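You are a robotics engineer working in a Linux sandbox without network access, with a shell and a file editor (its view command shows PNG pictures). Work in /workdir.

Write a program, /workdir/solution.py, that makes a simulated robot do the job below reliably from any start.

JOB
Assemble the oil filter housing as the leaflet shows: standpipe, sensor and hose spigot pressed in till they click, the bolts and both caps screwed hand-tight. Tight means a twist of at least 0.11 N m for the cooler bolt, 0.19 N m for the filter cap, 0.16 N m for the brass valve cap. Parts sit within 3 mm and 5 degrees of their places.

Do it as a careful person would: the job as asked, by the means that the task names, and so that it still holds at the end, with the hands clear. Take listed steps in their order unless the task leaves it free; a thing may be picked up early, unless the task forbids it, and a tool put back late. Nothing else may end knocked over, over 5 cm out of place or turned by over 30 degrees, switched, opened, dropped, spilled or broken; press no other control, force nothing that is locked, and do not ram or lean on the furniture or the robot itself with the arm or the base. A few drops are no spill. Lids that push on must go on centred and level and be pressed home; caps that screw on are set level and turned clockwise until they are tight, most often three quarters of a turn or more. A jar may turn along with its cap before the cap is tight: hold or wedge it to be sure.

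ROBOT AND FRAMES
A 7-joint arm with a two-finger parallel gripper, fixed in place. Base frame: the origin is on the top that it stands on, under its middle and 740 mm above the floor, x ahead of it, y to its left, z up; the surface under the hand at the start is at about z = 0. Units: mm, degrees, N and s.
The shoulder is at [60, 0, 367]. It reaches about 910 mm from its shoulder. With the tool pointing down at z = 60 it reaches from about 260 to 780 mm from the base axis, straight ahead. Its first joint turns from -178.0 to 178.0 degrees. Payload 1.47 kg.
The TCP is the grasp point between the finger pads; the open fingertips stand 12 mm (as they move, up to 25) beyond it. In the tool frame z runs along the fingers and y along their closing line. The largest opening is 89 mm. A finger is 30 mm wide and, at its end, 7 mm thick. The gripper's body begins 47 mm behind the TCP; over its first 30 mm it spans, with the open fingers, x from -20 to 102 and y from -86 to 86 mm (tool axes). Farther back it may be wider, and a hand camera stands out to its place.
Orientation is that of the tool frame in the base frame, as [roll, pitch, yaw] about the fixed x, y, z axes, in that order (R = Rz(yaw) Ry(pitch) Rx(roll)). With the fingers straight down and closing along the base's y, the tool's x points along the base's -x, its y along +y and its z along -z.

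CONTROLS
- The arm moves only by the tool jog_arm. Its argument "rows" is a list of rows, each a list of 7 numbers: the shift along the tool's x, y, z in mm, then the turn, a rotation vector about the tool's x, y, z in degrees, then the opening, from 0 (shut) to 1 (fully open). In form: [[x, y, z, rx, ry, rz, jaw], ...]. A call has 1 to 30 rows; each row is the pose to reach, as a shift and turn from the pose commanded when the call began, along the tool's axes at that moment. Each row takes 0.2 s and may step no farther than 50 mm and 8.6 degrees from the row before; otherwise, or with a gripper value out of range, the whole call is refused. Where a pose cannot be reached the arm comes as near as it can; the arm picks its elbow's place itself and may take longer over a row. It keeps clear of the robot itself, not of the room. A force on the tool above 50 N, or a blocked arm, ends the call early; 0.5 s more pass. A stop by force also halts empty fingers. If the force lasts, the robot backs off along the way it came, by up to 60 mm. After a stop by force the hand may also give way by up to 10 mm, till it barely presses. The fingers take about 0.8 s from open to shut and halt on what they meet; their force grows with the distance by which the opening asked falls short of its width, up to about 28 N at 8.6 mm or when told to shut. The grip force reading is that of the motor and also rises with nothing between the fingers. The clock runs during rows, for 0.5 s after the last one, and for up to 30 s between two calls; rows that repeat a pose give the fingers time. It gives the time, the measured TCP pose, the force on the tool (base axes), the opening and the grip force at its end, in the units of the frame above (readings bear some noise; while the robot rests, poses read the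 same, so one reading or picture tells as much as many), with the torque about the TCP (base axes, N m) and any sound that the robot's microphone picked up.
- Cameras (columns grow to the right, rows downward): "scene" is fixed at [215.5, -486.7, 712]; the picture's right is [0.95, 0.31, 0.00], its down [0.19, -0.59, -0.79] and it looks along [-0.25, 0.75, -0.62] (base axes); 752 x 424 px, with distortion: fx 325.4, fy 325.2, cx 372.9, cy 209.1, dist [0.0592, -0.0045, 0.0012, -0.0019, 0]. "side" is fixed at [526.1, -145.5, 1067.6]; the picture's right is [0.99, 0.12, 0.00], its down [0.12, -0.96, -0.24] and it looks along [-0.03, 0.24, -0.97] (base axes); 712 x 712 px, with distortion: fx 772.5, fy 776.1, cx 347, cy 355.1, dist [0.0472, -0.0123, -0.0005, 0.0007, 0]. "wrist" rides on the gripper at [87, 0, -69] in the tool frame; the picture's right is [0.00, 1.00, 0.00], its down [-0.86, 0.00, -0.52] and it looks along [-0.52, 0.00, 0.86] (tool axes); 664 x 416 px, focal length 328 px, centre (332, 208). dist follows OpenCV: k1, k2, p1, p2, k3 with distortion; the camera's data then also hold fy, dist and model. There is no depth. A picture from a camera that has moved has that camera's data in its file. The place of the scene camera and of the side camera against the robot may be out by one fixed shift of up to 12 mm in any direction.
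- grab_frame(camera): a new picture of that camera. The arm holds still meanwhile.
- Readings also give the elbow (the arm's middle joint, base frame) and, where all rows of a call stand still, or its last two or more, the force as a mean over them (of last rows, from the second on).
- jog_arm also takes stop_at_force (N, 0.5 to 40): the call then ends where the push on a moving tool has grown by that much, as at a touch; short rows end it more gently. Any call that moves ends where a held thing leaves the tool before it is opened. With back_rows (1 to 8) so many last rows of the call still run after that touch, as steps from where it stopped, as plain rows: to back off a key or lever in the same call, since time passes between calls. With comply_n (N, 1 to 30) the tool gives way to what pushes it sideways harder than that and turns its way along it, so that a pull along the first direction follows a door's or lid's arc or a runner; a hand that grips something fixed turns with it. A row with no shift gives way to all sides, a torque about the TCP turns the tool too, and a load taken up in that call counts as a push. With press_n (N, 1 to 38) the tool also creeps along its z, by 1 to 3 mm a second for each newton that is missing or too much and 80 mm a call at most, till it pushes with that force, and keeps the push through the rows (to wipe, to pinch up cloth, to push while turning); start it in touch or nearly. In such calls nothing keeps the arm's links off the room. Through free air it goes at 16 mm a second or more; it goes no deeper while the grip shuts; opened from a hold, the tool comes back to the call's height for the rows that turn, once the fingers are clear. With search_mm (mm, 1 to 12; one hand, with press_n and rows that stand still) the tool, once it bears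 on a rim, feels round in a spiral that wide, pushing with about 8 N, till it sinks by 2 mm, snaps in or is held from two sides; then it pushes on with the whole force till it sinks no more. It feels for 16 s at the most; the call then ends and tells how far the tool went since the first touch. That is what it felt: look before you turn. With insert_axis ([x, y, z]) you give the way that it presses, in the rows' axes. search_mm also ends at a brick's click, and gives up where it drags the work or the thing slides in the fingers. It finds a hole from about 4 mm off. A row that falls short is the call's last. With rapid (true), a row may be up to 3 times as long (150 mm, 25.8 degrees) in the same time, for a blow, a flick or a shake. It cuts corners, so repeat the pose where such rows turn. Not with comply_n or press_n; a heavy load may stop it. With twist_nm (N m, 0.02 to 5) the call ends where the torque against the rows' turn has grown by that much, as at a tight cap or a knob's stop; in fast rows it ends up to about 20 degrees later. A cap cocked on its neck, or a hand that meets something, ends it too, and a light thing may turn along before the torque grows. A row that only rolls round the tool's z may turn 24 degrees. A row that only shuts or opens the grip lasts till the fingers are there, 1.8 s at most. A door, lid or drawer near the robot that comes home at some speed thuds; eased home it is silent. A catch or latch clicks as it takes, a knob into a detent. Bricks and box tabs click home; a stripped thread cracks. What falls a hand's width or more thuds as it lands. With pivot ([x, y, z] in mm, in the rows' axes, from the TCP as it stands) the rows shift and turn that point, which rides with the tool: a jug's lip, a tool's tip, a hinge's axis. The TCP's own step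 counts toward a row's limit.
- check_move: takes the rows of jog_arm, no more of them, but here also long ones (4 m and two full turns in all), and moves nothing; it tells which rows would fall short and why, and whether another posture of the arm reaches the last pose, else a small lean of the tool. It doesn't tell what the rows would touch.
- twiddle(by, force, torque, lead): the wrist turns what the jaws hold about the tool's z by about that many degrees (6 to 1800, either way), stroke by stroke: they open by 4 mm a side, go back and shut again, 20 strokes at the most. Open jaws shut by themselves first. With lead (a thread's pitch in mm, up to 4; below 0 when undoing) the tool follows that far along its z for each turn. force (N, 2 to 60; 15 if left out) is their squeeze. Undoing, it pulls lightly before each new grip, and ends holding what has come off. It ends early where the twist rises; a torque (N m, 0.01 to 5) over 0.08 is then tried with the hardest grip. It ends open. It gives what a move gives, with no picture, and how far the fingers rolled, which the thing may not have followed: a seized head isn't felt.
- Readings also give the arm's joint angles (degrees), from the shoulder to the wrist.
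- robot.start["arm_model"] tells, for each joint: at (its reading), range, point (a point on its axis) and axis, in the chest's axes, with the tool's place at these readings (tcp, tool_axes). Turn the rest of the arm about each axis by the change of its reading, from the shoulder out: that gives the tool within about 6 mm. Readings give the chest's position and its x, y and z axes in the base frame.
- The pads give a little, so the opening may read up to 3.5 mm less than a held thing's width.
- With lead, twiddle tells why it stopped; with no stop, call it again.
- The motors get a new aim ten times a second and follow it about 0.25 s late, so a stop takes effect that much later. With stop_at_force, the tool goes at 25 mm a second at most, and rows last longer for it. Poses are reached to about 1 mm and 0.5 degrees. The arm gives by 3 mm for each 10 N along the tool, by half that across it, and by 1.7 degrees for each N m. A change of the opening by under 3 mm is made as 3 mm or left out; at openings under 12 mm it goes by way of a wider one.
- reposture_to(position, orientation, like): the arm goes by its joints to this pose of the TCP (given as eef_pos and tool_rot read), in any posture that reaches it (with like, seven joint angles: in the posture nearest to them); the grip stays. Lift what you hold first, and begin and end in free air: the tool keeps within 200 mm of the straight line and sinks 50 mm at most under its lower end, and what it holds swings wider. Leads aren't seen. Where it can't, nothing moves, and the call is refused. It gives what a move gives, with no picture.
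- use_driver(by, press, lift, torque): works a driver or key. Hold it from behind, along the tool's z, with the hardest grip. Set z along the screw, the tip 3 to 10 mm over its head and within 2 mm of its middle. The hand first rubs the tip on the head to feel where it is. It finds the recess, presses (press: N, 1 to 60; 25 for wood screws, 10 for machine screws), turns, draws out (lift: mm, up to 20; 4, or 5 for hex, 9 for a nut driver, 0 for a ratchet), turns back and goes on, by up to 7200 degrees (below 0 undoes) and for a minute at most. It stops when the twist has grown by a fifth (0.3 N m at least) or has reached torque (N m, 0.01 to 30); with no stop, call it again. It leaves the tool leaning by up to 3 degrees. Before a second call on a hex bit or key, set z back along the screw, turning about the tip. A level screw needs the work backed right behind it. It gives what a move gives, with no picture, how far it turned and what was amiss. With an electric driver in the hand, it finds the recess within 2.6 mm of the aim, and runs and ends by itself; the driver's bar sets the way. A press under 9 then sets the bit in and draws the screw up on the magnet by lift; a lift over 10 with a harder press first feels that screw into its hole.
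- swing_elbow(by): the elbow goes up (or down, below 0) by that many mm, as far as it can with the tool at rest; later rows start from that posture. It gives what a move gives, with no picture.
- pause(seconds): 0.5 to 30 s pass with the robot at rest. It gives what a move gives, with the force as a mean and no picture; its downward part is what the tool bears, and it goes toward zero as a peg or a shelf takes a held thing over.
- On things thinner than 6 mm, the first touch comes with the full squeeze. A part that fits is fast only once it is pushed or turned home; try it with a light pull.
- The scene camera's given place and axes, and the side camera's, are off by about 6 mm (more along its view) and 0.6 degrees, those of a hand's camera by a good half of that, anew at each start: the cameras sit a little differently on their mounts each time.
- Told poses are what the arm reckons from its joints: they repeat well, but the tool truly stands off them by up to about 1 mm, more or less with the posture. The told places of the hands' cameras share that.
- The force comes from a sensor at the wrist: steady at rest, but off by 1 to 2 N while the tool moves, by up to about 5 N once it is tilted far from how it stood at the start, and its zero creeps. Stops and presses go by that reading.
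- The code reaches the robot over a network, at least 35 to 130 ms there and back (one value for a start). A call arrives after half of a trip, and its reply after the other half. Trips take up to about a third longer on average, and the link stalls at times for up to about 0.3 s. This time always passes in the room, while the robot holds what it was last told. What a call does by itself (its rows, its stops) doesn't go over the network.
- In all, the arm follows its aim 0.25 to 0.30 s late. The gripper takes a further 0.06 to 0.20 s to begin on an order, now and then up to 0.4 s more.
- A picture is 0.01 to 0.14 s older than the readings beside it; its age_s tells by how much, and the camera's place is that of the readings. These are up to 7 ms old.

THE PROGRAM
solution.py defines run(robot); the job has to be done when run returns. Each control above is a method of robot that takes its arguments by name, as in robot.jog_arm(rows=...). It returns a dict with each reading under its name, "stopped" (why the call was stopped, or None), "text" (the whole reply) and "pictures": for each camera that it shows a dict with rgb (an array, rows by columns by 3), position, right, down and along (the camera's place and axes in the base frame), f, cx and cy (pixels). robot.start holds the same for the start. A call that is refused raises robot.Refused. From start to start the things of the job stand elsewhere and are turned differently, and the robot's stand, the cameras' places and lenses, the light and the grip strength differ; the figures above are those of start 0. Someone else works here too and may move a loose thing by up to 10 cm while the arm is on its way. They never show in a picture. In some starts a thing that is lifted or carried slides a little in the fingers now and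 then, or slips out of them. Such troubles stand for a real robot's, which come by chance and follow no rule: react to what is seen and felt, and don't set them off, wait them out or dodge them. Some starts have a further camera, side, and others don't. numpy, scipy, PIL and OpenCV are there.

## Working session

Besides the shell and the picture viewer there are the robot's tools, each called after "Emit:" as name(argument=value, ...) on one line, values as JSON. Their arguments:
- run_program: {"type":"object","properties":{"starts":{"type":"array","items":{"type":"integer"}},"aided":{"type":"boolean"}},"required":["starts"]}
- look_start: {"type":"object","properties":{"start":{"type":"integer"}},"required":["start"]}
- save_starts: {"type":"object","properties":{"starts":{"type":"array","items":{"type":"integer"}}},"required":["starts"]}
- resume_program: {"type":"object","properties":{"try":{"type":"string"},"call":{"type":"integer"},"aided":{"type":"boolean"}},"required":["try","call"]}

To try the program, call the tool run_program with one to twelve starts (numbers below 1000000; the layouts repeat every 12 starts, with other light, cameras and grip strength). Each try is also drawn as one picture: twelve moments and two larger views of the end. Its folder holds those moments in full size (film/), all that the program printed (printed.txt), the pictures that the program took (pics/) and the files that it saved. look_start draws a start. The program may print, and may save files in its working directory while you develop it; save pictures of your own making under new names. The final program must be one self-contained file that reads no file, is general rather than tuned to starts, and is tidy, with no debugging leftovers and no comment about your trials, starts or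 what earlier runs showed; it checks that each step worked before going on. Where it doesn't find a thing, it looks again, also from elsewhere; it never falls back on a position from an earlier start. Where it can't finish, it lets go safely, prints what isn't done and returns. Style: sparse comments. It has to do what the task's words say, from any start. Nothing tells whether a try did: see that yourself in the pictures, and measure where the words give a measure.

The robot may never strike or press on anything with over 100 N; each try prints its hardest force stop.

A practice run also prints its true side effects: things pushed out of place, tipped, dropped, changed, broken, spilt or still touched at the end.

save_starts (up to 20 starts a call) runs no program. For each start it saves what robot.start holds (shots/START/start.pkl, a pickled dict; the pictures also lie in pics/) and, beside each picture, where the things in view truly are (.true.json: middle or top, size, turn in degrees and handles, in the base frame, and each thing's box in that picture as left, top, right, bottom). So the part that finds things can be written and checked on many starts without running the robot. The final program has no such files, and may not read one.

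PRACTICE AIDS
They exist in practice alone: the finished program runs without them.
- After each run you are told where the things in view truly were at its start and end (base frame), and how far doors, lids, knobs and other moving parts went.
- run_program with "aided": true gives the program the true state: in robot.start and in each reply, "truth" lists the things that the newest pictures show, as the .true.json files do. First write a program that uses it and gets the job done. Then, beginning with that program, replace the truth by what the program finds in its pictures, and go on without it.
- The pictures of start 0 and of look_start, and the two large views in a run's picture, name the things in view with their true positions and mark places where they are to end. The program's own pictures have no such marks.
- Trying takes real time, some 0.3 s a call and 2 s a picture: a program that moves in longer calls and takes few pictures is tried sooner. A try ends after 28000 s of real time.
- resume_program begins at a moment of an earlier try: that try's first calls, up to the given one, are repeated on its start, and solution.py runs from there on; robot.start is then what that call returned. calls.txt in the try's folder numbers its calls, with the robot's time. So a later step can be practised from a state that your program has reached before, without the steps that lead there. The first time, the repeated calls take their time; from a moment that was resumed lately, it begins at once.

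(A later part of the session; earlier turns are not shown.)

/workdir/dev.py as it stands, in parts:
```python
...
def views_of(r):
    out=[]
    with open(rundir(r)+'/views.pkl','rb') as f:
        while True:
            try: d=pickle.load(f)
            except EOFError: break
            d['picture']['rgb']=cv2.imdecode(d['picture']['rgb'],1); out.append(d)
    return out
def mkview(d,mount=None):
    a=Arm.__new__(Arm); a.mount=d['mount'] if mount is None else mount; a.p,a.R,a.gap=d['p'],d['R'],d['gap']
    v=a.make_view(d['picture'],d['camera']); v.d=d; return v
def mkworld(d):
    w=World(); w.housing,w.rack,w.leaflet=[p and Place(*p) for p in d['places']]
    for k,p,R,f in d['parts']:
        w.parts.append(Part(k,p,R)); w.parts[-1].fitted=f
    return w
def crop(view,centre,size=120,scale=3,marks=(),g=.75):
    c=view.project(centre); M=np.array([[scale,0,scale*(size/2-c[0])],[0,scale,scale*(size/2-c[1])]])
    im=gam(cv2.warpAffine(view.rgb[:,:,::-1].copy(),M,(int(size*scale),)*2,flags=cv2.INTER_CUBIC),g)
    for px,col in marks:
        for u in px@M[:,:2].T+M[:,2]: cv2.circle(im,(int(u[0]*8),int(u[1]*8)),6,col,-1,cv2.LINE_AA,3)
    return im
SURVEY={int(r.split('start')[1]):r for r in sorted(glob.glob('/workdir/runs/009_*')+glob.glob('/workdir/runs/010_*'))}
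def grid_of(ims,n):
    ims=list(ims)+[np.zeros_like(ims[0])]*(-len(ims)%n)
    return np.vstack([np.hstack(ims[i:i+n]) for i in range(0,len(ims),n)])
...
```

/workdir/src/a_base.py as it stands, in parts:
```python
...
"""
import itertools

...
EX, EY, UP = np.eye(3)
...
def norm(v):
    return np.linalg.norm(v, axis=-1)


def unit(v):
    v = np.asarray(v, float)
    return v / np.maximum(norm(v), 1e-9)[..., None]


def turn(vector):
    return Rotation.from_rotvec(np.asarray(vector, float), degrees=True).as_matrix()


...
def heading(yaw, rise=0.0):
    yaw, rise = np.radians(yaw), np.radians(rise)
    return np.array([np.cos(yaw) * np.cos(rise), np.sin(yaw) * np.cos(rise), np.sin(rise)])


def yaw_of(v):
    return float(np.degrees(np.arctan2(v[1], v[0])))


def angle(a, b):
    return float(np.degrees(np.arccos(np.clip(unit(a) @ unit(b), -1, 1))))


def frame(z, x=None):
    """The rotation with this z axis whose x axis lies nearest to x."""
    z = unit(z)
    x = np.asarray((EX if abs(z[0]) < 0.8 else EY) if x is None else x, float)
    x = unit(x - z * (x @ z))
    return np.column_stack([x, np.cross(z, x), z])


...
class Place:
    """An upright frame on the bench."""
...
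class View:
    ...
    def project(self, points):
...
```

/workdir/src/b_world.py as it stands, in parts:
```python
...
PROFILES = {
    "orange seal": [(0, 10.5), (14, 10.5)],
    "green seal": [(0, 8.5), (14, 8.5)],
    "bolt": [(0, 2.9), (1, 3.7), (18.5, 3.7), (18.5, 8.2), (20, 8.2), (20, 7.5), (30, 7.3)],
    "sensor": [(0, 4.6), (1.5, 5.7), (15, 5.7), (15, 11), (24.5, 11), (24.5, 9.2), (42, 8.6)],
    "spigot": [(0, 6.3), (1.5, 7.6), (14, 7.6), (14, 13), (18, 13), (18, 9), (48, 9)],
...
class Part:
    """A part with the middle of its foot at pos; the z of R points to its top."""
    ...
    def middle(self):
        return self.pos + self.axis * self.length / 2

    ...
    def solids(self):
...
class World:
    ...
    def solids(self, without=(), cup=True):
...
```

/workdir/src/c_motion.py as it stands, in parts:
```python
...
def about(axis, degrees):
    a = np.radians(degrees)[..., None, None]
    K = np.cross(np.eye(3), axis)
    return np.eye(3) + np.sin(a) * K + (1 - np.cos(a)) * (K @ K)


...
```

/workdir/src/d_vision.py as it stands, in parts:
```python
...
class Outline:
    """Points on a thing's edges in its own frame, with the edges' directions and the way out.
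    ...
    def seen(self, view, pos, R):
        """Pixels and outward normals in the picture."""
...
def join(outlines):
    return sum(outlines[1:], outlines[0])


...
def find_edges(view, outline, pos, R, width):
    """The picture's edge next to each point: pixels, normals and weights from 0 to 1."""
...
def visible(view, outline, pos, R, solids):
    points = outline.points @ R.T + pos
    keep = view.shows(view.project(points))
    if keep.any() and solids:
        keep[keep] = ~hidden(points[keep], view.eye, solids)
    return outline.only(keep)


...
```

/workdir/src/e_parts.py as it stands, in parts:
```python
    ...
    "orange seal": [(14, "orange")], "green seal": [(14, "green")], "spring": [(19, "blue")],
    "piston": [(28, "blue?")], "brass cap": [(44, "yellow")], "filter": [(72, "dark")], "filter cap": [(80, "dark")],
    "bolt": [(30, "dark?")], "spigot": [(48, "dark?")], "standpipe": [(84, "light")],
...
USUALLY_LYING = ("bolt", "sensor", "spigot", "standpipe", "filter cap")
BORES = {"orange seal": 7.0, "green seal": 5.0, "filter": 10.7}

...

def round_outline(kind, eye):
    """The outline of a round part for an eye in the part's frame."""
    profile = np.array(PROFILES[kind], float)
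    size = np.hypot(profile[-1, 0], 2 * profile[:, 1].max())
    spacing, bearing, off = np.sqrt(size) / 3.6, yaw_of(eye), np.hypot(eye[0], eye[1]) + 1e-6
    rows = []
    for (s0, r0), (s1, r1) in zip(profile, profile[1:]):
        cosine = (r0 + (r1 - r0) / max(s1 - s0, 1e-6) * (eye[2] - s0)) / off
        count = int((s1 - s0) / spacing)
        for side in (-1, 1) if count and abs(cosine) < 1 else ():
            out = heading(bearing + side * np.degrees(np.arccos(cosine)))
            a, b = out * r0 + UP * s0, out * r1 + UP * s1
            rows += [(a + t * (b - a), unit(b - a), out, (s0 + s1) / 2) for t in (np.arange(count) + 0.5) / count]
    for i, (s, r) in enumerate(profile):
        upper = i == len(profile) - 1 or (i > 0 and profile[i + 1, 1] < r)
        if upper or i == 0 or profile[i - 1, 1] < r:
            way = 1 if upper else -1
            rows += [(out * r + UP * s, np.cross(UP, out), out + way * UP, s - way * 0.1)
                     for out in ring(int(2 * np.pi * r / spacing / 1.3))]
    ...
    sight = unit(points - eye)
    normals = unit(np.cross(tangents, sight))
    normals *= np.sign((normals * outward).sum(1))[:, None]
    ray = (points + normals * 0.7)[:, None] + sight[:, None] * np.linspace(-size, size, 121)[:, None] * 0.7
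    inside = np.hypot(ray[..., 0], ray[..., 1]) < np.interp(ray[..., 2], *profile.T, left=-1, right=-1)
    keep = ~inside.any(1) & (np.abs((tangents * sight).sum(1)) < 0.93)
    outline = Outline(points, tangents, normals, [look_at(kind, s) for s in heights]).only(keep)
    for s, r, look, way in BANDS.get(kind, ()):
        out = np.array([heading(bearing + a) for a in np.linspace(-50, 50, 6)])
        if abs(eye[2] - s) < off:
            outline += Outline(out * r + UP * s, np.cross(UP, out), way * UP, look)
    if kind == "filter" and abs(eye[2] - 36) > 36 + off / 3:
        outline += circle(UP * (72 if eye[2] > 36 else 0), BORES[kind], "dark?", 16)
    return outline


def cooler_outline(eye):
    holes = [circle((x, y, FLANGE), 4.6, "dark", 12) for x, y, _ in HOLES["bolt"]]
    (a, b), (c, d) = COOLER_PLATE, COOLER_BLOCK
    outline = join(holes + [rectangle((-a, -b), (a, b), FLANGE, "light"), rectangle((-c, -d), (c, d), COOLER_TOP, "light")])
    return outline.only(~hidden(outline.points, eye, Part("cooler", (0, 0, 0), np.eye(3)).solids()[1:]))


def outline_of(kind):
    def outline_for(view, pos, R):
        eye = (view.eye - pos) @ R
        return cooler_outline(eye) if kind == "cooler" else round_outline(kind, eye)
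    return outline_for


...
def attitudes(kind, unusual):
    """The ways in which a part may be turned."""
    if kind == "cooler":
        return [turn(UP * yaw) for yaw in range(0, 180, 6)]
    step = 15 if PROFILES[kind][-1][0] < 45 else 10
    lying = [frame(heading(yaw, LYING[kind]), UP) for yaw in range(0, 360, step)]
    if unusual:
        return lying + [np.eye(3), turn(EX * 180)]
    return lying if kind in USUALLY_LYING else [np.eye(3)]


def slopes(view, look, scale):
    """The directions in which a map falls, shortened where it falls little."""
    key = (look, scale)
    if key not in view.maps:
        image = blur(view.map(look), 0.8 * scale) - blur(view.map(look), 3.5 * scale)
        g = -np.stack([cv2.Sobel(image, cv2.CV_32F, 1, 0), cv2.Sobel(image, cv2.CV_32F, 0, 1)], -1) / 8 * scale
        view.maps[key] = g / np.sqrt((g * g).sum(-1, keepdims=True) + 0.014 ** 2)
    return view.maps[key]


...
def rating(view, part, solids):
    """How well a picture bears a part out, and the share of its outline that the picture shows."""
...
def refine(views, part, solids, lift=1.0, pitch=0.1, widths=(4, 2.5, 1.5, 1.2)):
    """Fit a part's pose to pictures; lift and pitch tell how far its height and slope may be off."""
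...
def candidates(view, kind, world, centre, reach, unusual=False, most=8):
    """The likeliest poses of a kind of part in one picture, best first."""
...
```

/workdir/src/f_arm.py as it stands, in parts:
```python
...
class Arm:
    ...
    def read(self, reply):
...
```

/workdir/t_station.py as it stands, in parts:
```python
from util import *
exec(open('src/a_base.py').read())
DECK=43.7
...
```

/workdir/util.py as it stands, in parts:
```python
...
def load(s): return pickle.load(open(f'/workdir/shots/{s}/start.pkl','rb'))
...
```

```bash
cd /workdir && cat > t_det.py <<'E'
exec(open('/workdir/dev.py').read())
NAMES={'cooler bolt':'bolt','white standpipe':'standpipe','oil pressure sensor':'sensor','filter cap':'filter cap','oil filter':'filter','new oil cooler':'cooler','large orange seal':'orange seal','small green seal':'green seal','valve piston':'piston','valve spring':'spring','brass valve cap':'brass cap'}
CAL=pickle.load(open('/workdir/v/cal.pkl','rb'))
def setup(s):
    D=views_of(SURVEY[s]); w=mkworld(D[-1]); w.parts=[]
    T=D[0]['truth']; o=[t for t in T if t['name']=='valve piston'][0]
    w.rack=Place(np.array(o['centre'][:2])-(turn(UP*o['yaw'])@(0,104,0))[:2],o['yaw'])
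    m,p,y=CAL[s]; w.housing=Place(p,y)
    return D,w,[mkview(d,m) for d in D]
def draw(v,part,size=None,px=190):
    o=outline_of(part.kind)(v,part.pos,part.R); p,_=o.seen(v,part.pos,part.R)
    size=size or max(part.length,2*part.radius)*1.5*328/((part.middle-v.eye)@v.axes[:,2])
    return cv2.resize(crop(v,part.middle,size,px/size,[(p,(0,255,0))]),(px,px))
def main(s):
    D,w,V=setup(s); ims=[]; line=f'== {s}\n'
    for kind in SIGNS:
        t0=time.time(); C=[]
        for i,v in list(enumerate(V))[7:]:
            if i>=15 and kind not in ('filter cap',): continue
            C+=[(c,i) for c in candidates(v,kind,w,w.housing.origin,560,most=8 if kind=='bolt' else 2)]
        C.sort(key=lambda c:-c[0].score); keep=[]
        for c,i in C:
            if all(norm(c.middle-k.middle)>max(c.length/2,c.radius*2) for k,_ in keep): keep.append((c,i))
        T=[np.array(t['centre']) for t in D[10]['truth'] if NAMES.get(t['name'])==kind]
        n=max(len(T),1)
        line+=f'{kind}: '+' '.join(f'{c.score:.2f}/{int(min([norm(c.middle-t) for t in T]+[999]))}' for c,i in keep[:n+1])+'; '
        for c,i in keep[:n]: w.parts.append(c)
    pickle.dump([(p.kind,p.pos,p.R,p.score) for p in w.parts],open(f'v/det{s}.pkl','wb'))
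    return line
if __name__=='__main__':
    from multiprocessing import Pool
    cv2.setNumThreads(1)
    for l in Pool(2).imap(main,[int(a) for a in sys.argv[1:]] or sorted(SURVEY)): print(l)
E
export OMP_NUM_THREADS=1 OPENBLAS_NUM_THREADS=1; time python3 t_det.py
```

```text
== 12
cooler: 0.97/1 0.62/231; filter cap: 0.80/1 0.63/577; filter: 0.98/0 0.57/477; standpipe: 0.97/1 0.29/406; brass cap: 0.91/1 0.50/59; sensor: 0.92/1 0.61/148; orange seal: 0.98/1 0.98/1 0.41/238; green seal: 0.98/1 0.98/2 0.09/179; spring: 0.97/2 0.71/162; spigot: 0.92/999 0.64/999; piston: 0.83/3 0.63/163; bolt: 0.94/1 0.92/2 0.91/2 0.66/93 0.66/115; 
== 13
cooler: 0.96/0 0.56/370; filter cap: 0.77/1 0.62/490; filter: 0.99/1 0.58/558; standpipe: 0.94/1 0.62/273; brass cap: 0.90/2 0.46/186; sensor: 0.88/0 0.57/272; orange seal: 0.98/1 0.97/1 0.68/126; green seal: 0.98/1 0.98/1; spring: 0.96/1 0.73/161; spigot: 0.89/999 0.64/999; piston: 0.74/1 0.66/163; bolt: 0.95/1 0.92/1 0.88/2 0.71/510 0.68/134; 
== 14
cooler: 0.98/1 0.60/340; filter cap: 0.69/1 0.64/194; filter: 0.93/1 0.51/456; standpipe: 0.94/0 0.62/170; brass cap: 0.95/0 0.39/185; sensor: 0.88/1 0.58/344; orange seal: 0.98/0 0.97/0 0.41/193; green seal: 0.98/0 0.98/0; spring: 0.97/1 0.77/164; spigot: 0.64/999 0.63/999; piston: 0.81/2 0.53/144; bolt: 0.95/1 0.93/1 0.92/1 0.90/1 0.74/158; 
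== 15
cooler: 0.95/1 0.41/223; filter cap: 0.64/4 0.55/334; filter: 0.73/2 0.53/322; standpipe: 0.94/1 0.60/516; brass cap: 0.86/2 0.48/70; sensor: 0.85/1 0.48/283; orange seal: 0.96/0 0.96/0 0.61/127; green seal: 0.97/0 0.96/2; spring: 0.97/1 0.26/187; spigot: 0.85/999 0.71/999; piston: 0.72/285 0.40/228; bolt: 0.92/1 0.92/1 0.83/1 0.72/315 0.71/306; 
== 16
cooler: 0.96/0 0.62/260; filter cap: 0.81/1 0.61/434; filter: 0.90/1 0.62/349; standpipe: 0.94/0 0.53/319; brass cap: 0.93/1 0.41/188; sensor: 0.90/1 0.59/273; orange seal: 0.97/0 0.97/1 0.53/199; green seal: 0.97/0 0.97/0; spring: 0.97/0 0.74/162; spigot: 0.68/999 0.56/999; piston: 0.73/1 0.53/139; bolt: 0.88/1 0.73/112 0.71/158 0.70/1 0.67/92; 
== 17
cooler: 0.98/1 0.63/402; filter cap: 0.55/5 0.50/427; filter: 0.98/0 0.58/261; standpipe: 0.67/329 0.60/2; brass cap: 0.94/0 0.40/52; sensor: 0.93/0 0.53/215; orange seal: 0.98/0 0.97/0 0.38/145; green seal: 0.98/0 0.98/0; spring: 0.96/2 0.41/361; spigot: 0.90/999 0.60/999; piston: 0.52/144 0.37/209; bolt: 0.92/1 0.92/3 0.92/1 0.76/106 0.76/141; 
== 18
cooler: 0.88/1 0.43/210; filter cap: 0.79/0 0.57/229; filter: 0.90/2 0.49/594; standpipe: 0.96/1 0.64/206; brass cap: 0.93/2 0.48/183; sensor: 0.90/1 0.56/310; orange seal: 0.97/1 0.97/2 0.66/125; green seal: 0.97/2 0.97/1 0.00/566; spring: 0.91/5 0.82/161; spigot: 0.74/999 0.63/999; piston: 0.85/1 0.51/155; bolt: 0.89/1 0.89/2 0.80/1 0.75/173 0.68/133; 
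== 19
cooler: 0.60/265 0.48/470; filter cap: 0.79/1 0.58/376; filter: 0.98/1 0.50/537; standpipe: 0.46/442 0.30/535; brass cap: 0.92/1 0.45/53; sensor: 0.90/2 0.70/198; orange seal: 0.98/1 0.98/1; green seal: 0.98/1 0.98/1; spring: 0.96/3 0.81/163; spigot: 0.62/999 0.61/999; piston: 0.80/1 0.53/146; bolt: 0.96/3 0.83/2 0.70/230 0.70/71 0.65/354; 
== 20
cooler: 0.93/1 0.57/411; filter cap: 0.81/0 0.59/117; filter: 0.95/1 0.50/303; standpipe: 0.97/1 0.66/403; brass cap: 0.94/1 0.42/53; sensor: 0.89/0 0.57/176; orange seal: 0.97/1 0.97/1 0.40/73; green seal: 0.98/1 0.98/1; spring: 0.95/0 0.91/160; spigot: 0.88/999 0.70/999; piston: 0.92/0 0.55/143; bolt: 0.95/2 0.93/3 0.92/2 0.87/1 0.72/296; 
== 21
cooler: 0.97/0 0.51/350; filter cap: 0.53/293 0.52/446; filter: 0.61/415 0.48/225; standpipe: 0.96/0 0.52/481; brass cap: 0.41/183 0.35/105; sensor: 0.93/1 0.49/199; orange seal: 0.98/0 0.38/127 0.35/84; green seal: 0.98/1 0.98/0; spring: 0.96/2 0.61/158; spigot: 0.66/999 0.64/999; piston: 0.86/1 0.61/119; bolt: 0.88/1 0.86/0 0.77/108 0.76/182 0.75/385; 
== 22
cooler: 0.90/1 0.56/270; filter cap: 0.82/0 0.56/390; filter: 0.97/0 0.48/297; standpipe: 0.96/1 0.68/453; brass cap: 0.90/1 0.46/123; sensor: 0.92/0 0.48/210; orange seal: 0.97/0 0.96/0 0.38/72; green seal: 0.98/0 0.98/0; spring: 0.96/2 0.85/161; spigot: 0.84/999 0.59/999; piston: 0.84/1 0.53/155; bolt: 0.94/1 0.69/198 0.66/167 0.66/173 0.65/321; 
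== 23
cooler: 0.94/1 0.57/322; filter cap: 0.57/335 0.57/2; filter: 0.96/1 0.47/430; standpipe: 0.50/404 0.44/281; brass cap: 0.90/2 0.50/176; sensor: 0.93/0 0.48/142; orange seal: 0.97/0 0.97/0 0.56/212; green seal: 0.98/0 0.98/0; spring: 0.97/1 0.83/161; spigot: 0.91/999 0.65/999; piston: 0.76/0 0.54/409; bolt: 0.89/0 0.88/1 0.78/78 0.72/228 0.71/196; 
real	4m7.881s
user	8m5.159s
sys	0m4.966s
```

```bash
cd /workdir && python3 - <<'E'
s=open('src/e_parts.py').read()
s=s.replace('''def round_outline(kind, eye):
    """The outline of a round part for an eye in the part's frame."""
    profile = np.array(PROFILES[kind], float)
    size = np.hypot(profile[-1, 0], 2 * profile[:, 1].max())
    spacing, bearing, off = np.sqrt(size) / 3.6, yaw_of(eye), np.hypot(eye[0], eye[1]) + 1e-6
''','''@functools.lru_cache(maxsize=None)
def round_outline(kind, rise, distance):
    """The outline of a round part for an eye in its x-z plane, that far and that high from its middle."""
    profile = np.array(PROFILES[kind], float)
    size = np.hypot(profile[-1, 0], 2 * profile[:, 1].max())
    eye = heading(0, rise) * distance + UP * profile[-1, 0] / 2
    spacing, off = np.sqrt(size) / 3.6, eye[0] + 1e-6
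''')
s=s.replace("heading(bearing + side * np.degrees(np.arccos(cosine)))","heading(side * np.degrees(np.arccos(cosine)))")
s=s.replace("[heading(bearing + a) for a in np.linspace(-50, 50, 6)]","[heading(a) for a in np.linspace(-50, 50, 9)]")
s=s.replace('''        return cooler_outline(eye) if kind == "cooler" else round_outline(kind, eye)
''','''        if kind == "cooler":
            return cooler_outline(eye)
        eye = eye - UP * PROFILES[kind][-1][0] / 2
        o = round_outline(kind, 3 * round(30 - angle(eye, UP) / 3), 1.15 ** round(np.log(norm(eye)) / np.log(1.15)))
        T = about(UP, yaw_of(eye)).T
        return Outline(o.points @ T, o.tangents @ T, o.outward @ T, o.looks)
''')
s=s.replace("0.014 ** 2","FAINT.get(look, 0.03) ** 2")
s=s.replace('''BORES = {''','''FAINT = {"light": 0.014, "dark": 0.014, "blue": 0.08}
BORES = {''')
s=s.replace('"piston": [(28, "blue?")]','"piston": [(28, "yellow?")]')
open('src/e_parts.py','w').write(s)
s=open('src/a_base.py').read()
s=s.replace("import itertools","import functools\nimport itertools")
open('src/a_base.py','w').write(s)
E
cat > /tmp/a.py <<'E'
exec(open('/workdir/t_det.py').read().split("if __name__")[0])
ims=[]
for kind,ss in (('filter cap',(12,13,16,20)),('sensor',(12,17,19,23)),('spigot',(12,13,17,20)),('standpipe',(12,14,20,21))):
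  for s in ss:
    D,w,V=setup(s)
    for k,p,R,sc in pickle.load(open(f'v/det{s}.pkl','rb')):
        if k!=kind: continue
        part=Part(k,p,R); sol=w.solids()
        vs=[v for v in V if rating(v,part,sol)[1]>.7 and norm(v.eye-p)<400]
        part=refine(vs,part,sol,3,8)
        v=min(vs,key=lambda v:norm(v.eye-p)); 
        print(kind,s,len(vs),round(part.score,2),'z',round(part.middle[2],1),'rise',round(90-angle(part.axis,UP),1))
        ims.append(draw(v,part,px=380))
cv2.imwrite('v/a.png',grid_of(ims,4))
E
python3 /tmp/a.py
```

```text
filter cap 12 2 0.71 z 29.7 rise -4.0
filter cap 13 3 0.72 z 29.3 rise -3.3
filter cap 16 5 0.73 z 29.1 rise -5.4
filter cap 20 3 0.72 z 30.6 rise -1.2
sensor 12 7 0.88 z 11.8 rise -6.2
sensor 17 3 0.86 z 11.6 rise -1.9
sensor 19 7 0.87 z 10.6 rise -6.0
sensor 23 5 0.86 z 10.3 rise -6.4
spigot 12 2 0.91 z 11.3 rise -6.9
spigot 13 7 0.84 z 11.1 rise -7.4
spigot 17 7 0.88 z 10.9 rise -6.8
spigot 20 8 0.88 z 11.4 rise -6.3
standpipe 12 7 0.95 z 13.3 rise -4.3
standpipe 14 4 0.96 z 13.4 rise -4.1
standpipe 20 4 0.93 z 12.3 rise -5.1
standpipe 21 5 0.94 z 13.6 rise -4.1
```

View /workdir/v/a.png

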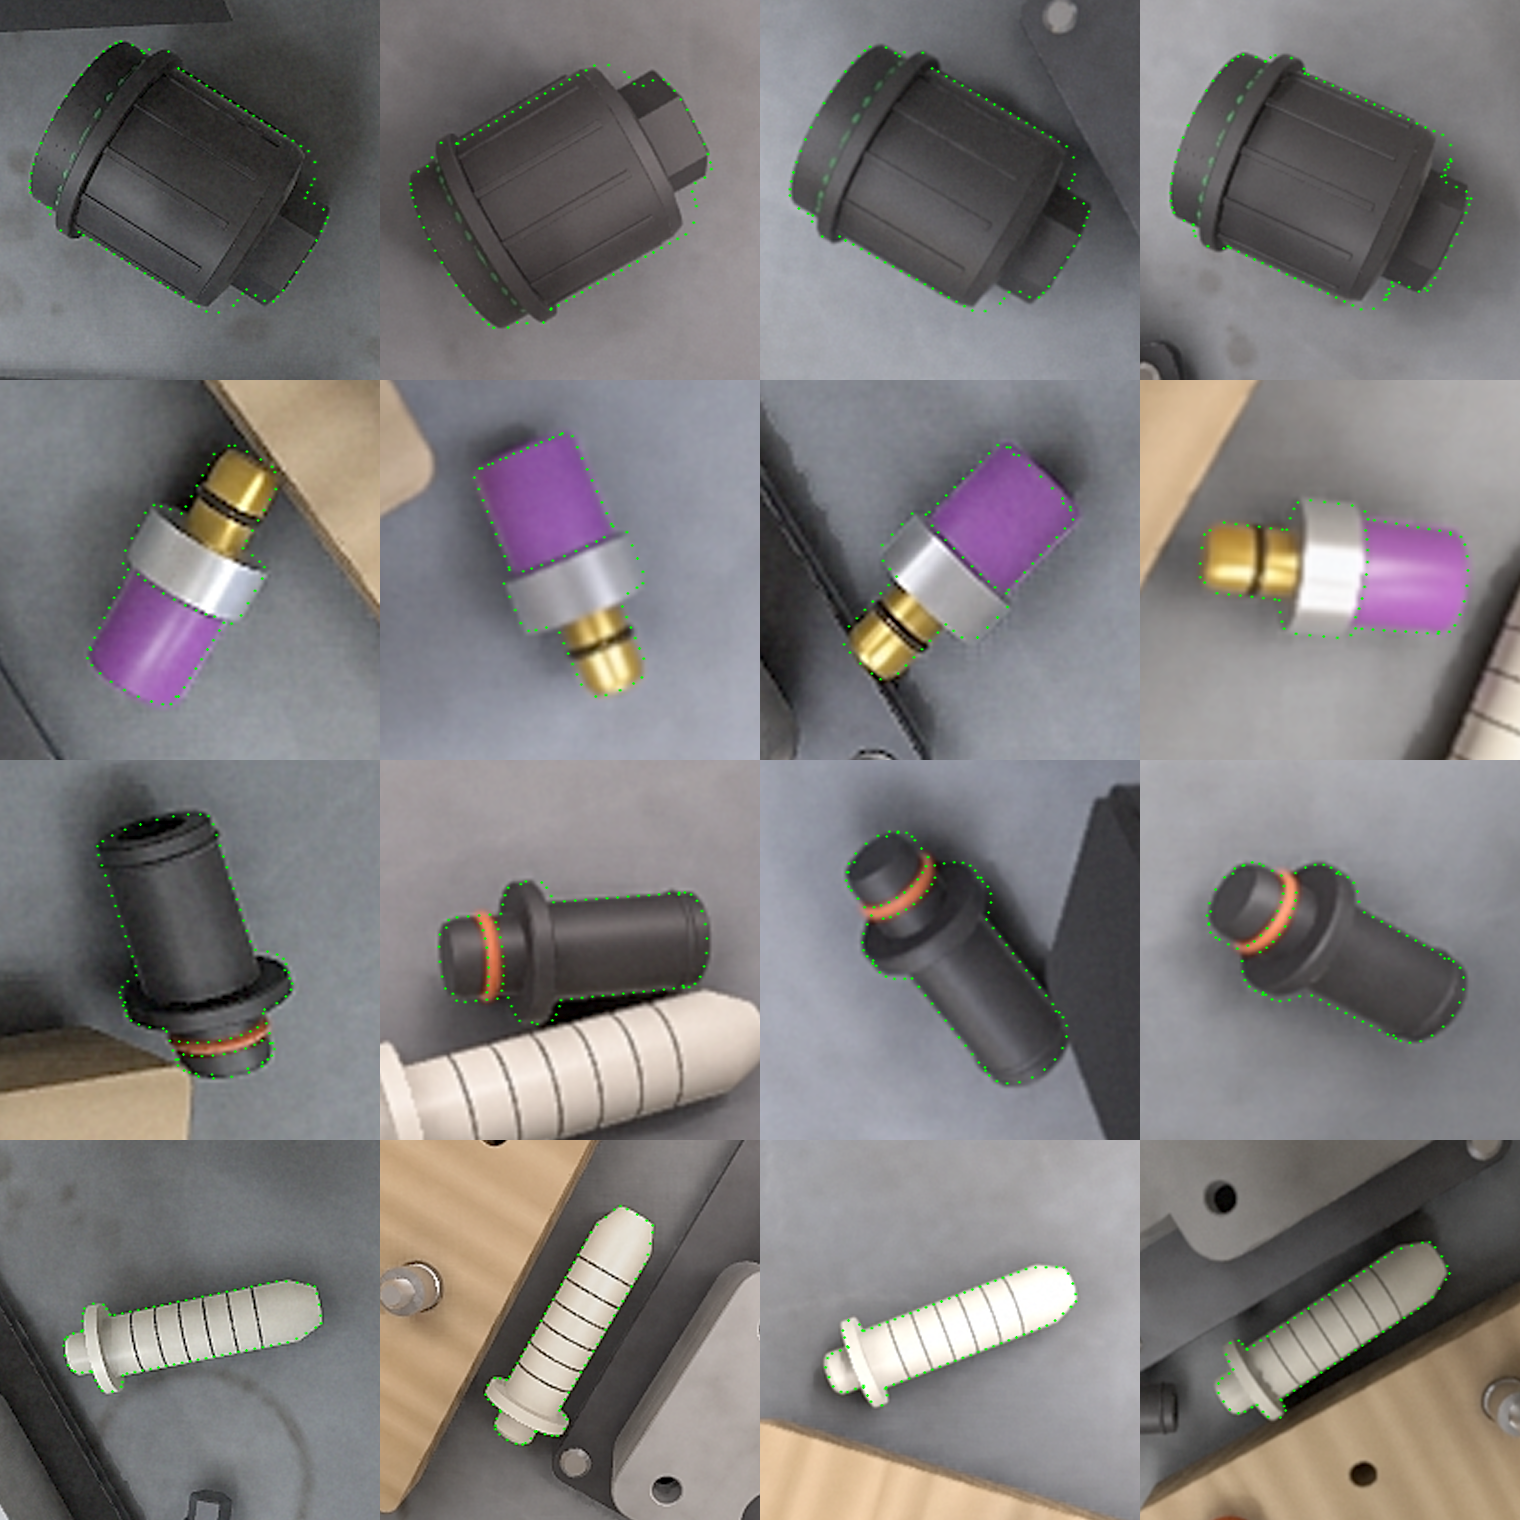

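```bash
cd /workdir && cat > t_prof.py <<'E'
exec(open('/workdir/t_det.py').read().split("if __name__")[0])
PROFILES['filter cap']=[(0,28.5),(10,28.5),(10,32.5),(14,32.5),(14,29),(64,28.8),(68,24),(68,17),(80,17)]
data={}
for s in sorted(SURVEY):
    D,w,V=setup(s); sol=w.solids()
    for k,p,R,sc in pickle.load(open(f'v/det{s}.pkl','rb')):
        if k=='cooler': continue
        part=Part(k,p,R)
        T=[np.array(t['centre']) for t in D[10]['truth'] if NAMES.get(t['name'])==k]
        if (T and min(norm(part.middle-t) for t in T)>3) or (not T and sc<.8): continue
        vs=[v for v in V if norm(v.eye-p)<330 and rating(v,part,sol)[1]>.7 and rating(v,part,sol)[0]>.55]
        if len(vs)>=2: data.setdefault(k,[]).append([part,vs,sol])
for k,items in data.items():
    P0=np.array(PROFILES[k],float)
    for it in range(4):
        P=np.array(PROFILES[k],float); n=len(P); A=[];B=[]
        su=np.unique(P[:,0],return_inverse=True)[1]
        for item in items:
            part,vs,sol=item
            item[0]=part=refine(vs,part,sol,1.0,6 if k in USUALLY_LYING else .1,widths=(2.5,1.5))
            for v in vs:
                o=visible(v,outline_of(k)(v,part.pos,part.R),part.pos,part.R,sol)
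                px,nn=o.seen(v,part.pos,part.R); e,_,wt=find_edges(v,o,part.pos,part.R,3)
                pts=o.points@part.R.T+part.pos
                rad=unit(o.points*(1,1,0))
                dr=((v.project(pts+rad@part.R.T*.1)-px)*nn).sum(1)*10; ds=((v.project(pts+part.axis*.1)-px)*nn).sum(1)*10
                res=((e-px)*nn).sum(1); sr=np.column_stack([o.points[:,2],norm(o.points[:,:2])])
                for j in range(len(o)):
                    if wt[j]<.5 or np.isin(o.looks[j],['orange']) and k=='spigot': continue
                    d=P[1:]-P[:-1]; t=np.clip(((sr[j]-P[:-1])*d).sum(1)/(d*d).sum(1),0,1); dist=norm(P[:-1]+t[:,None]*d-sr[j]); i=dist.argmin()
                    if dist[i]>.1: continue
                    a=np.zeros(2*n); a[i]+=dr[j]*(1-t[i]); a[i+1]+=dr[j]*t[i]; a[n+su[i]]+=ds[j]*(1-t[i]); a[n+su[i+1]]+=ds[j]*t[i]
                    ww=1/np.sqrt(1+(res[j]/1.2)**2); A.append(a*ww); B.append(res[j]*ww)
        A=np.array(A);B=np.array(B); x=np.linalg.solve(A.T@A+np.eye(2*n)*30,A.T@B)
        P[:,1]+=x[:n]; P[:,0]+=x[n+su]; P[:,0]-=P[0,0]
        PROFILES[k]=[tuple(r) for r in P]; round_outline.cache_clear()
    print(k,len(items),[tuple(float(c) for c in r) for r in P.round(1)],'score',np.mean([i[0].score for i in items]).round(2),'z',np.median([i[0].middle[2] for i in items]).round(1),'foot',np.median([i[0].pos[2] for i in items]).round(1),'rise',np.round([90-angle(i[0].axis,UP) for i in items][:14],0))
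E
time python3 t_prof.py
```

```text
filter cap 7 [(0.0, 28.3), (10.7, 28.2), (10.7, 32.3), (14.7, 32.8), (14.7, 29.9), (63.2, 28.6), (67.2, 23.6), (67.2, 17.7), (79.5, 17.1)] score 0.85 z 30.3 foot 32.6 rise [-3. -4. -3. -4. -4. -4. -3.]
standpipe 9 [(0.0, 5.5), (1.1, 7.1), (10.1, 7.3), (10.1, 15.1), (14.6, 15.1), (14.6, 10.3), (75.5, 10.3), (84.4, 6.4)] score 0.94 z 13.0 foot 16.1 rise [-4. -5. -4. -5. -4. -4. -5. -4. -5.]
sensor 11 [(0.0, 3.9), (1.1, 5.0), (14.4, 5.1), (14.4, 10.9), (23.7, 10.8), (23.7, 9.0), (42.3, 8.4)] score 0.83 z 11.8 foot 13.8 rise [-7. -8. -4. -5. -5. -5. -5. -6. -6. -3. -6.]
orange seal 16 [(0.0, 10.9), (12.4, 11.2)] score 0.91 z 32.9 foot 26.7 rise [90. 90. 90. 90. 90. 90. 90. 90. 90. 90. 90. 90. 90. 90.]
spigot 6 [(0.0, 6.2), (0.6, 6.9), (13.5, 7.6), (13.5, 12.7), (16.7, 12.8), (16.7, 9.1), (48.4, 9.0)] score 0.88 z 11.3 foot 14.3 rise [-7. -7. -7. -8. -7. -7.]
bolt 18 [(0.0, 2.6), (1.0, 3.6), (19.3, 3.7), (19.3, 8.2), (19.5, 8.3), (19.5, 7.9), (29.7, 6.9)] score 0.87 z 8.3 foot 8.7 rise [-1.  0. -3. -1. -1. -3. -2. -3. -2.  1. -2. -2. -3. -2.]
filter 7 [(0.0, 23.1), (73.1, 23.7)] score 0.85 z 35.4 foot -1.2 rise [90. 90. 90. 90. 90. 90. 90.]
green seal 8 [(0.0, 8.7), (12.4, 8.9)] score 0.93 z 32.6 foot 26.4 rise [90. 90. 90. 90. 90. 90. 90. 90.]
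real	0m17.060s
user	0m15.295s
sys	0m1.964s
```

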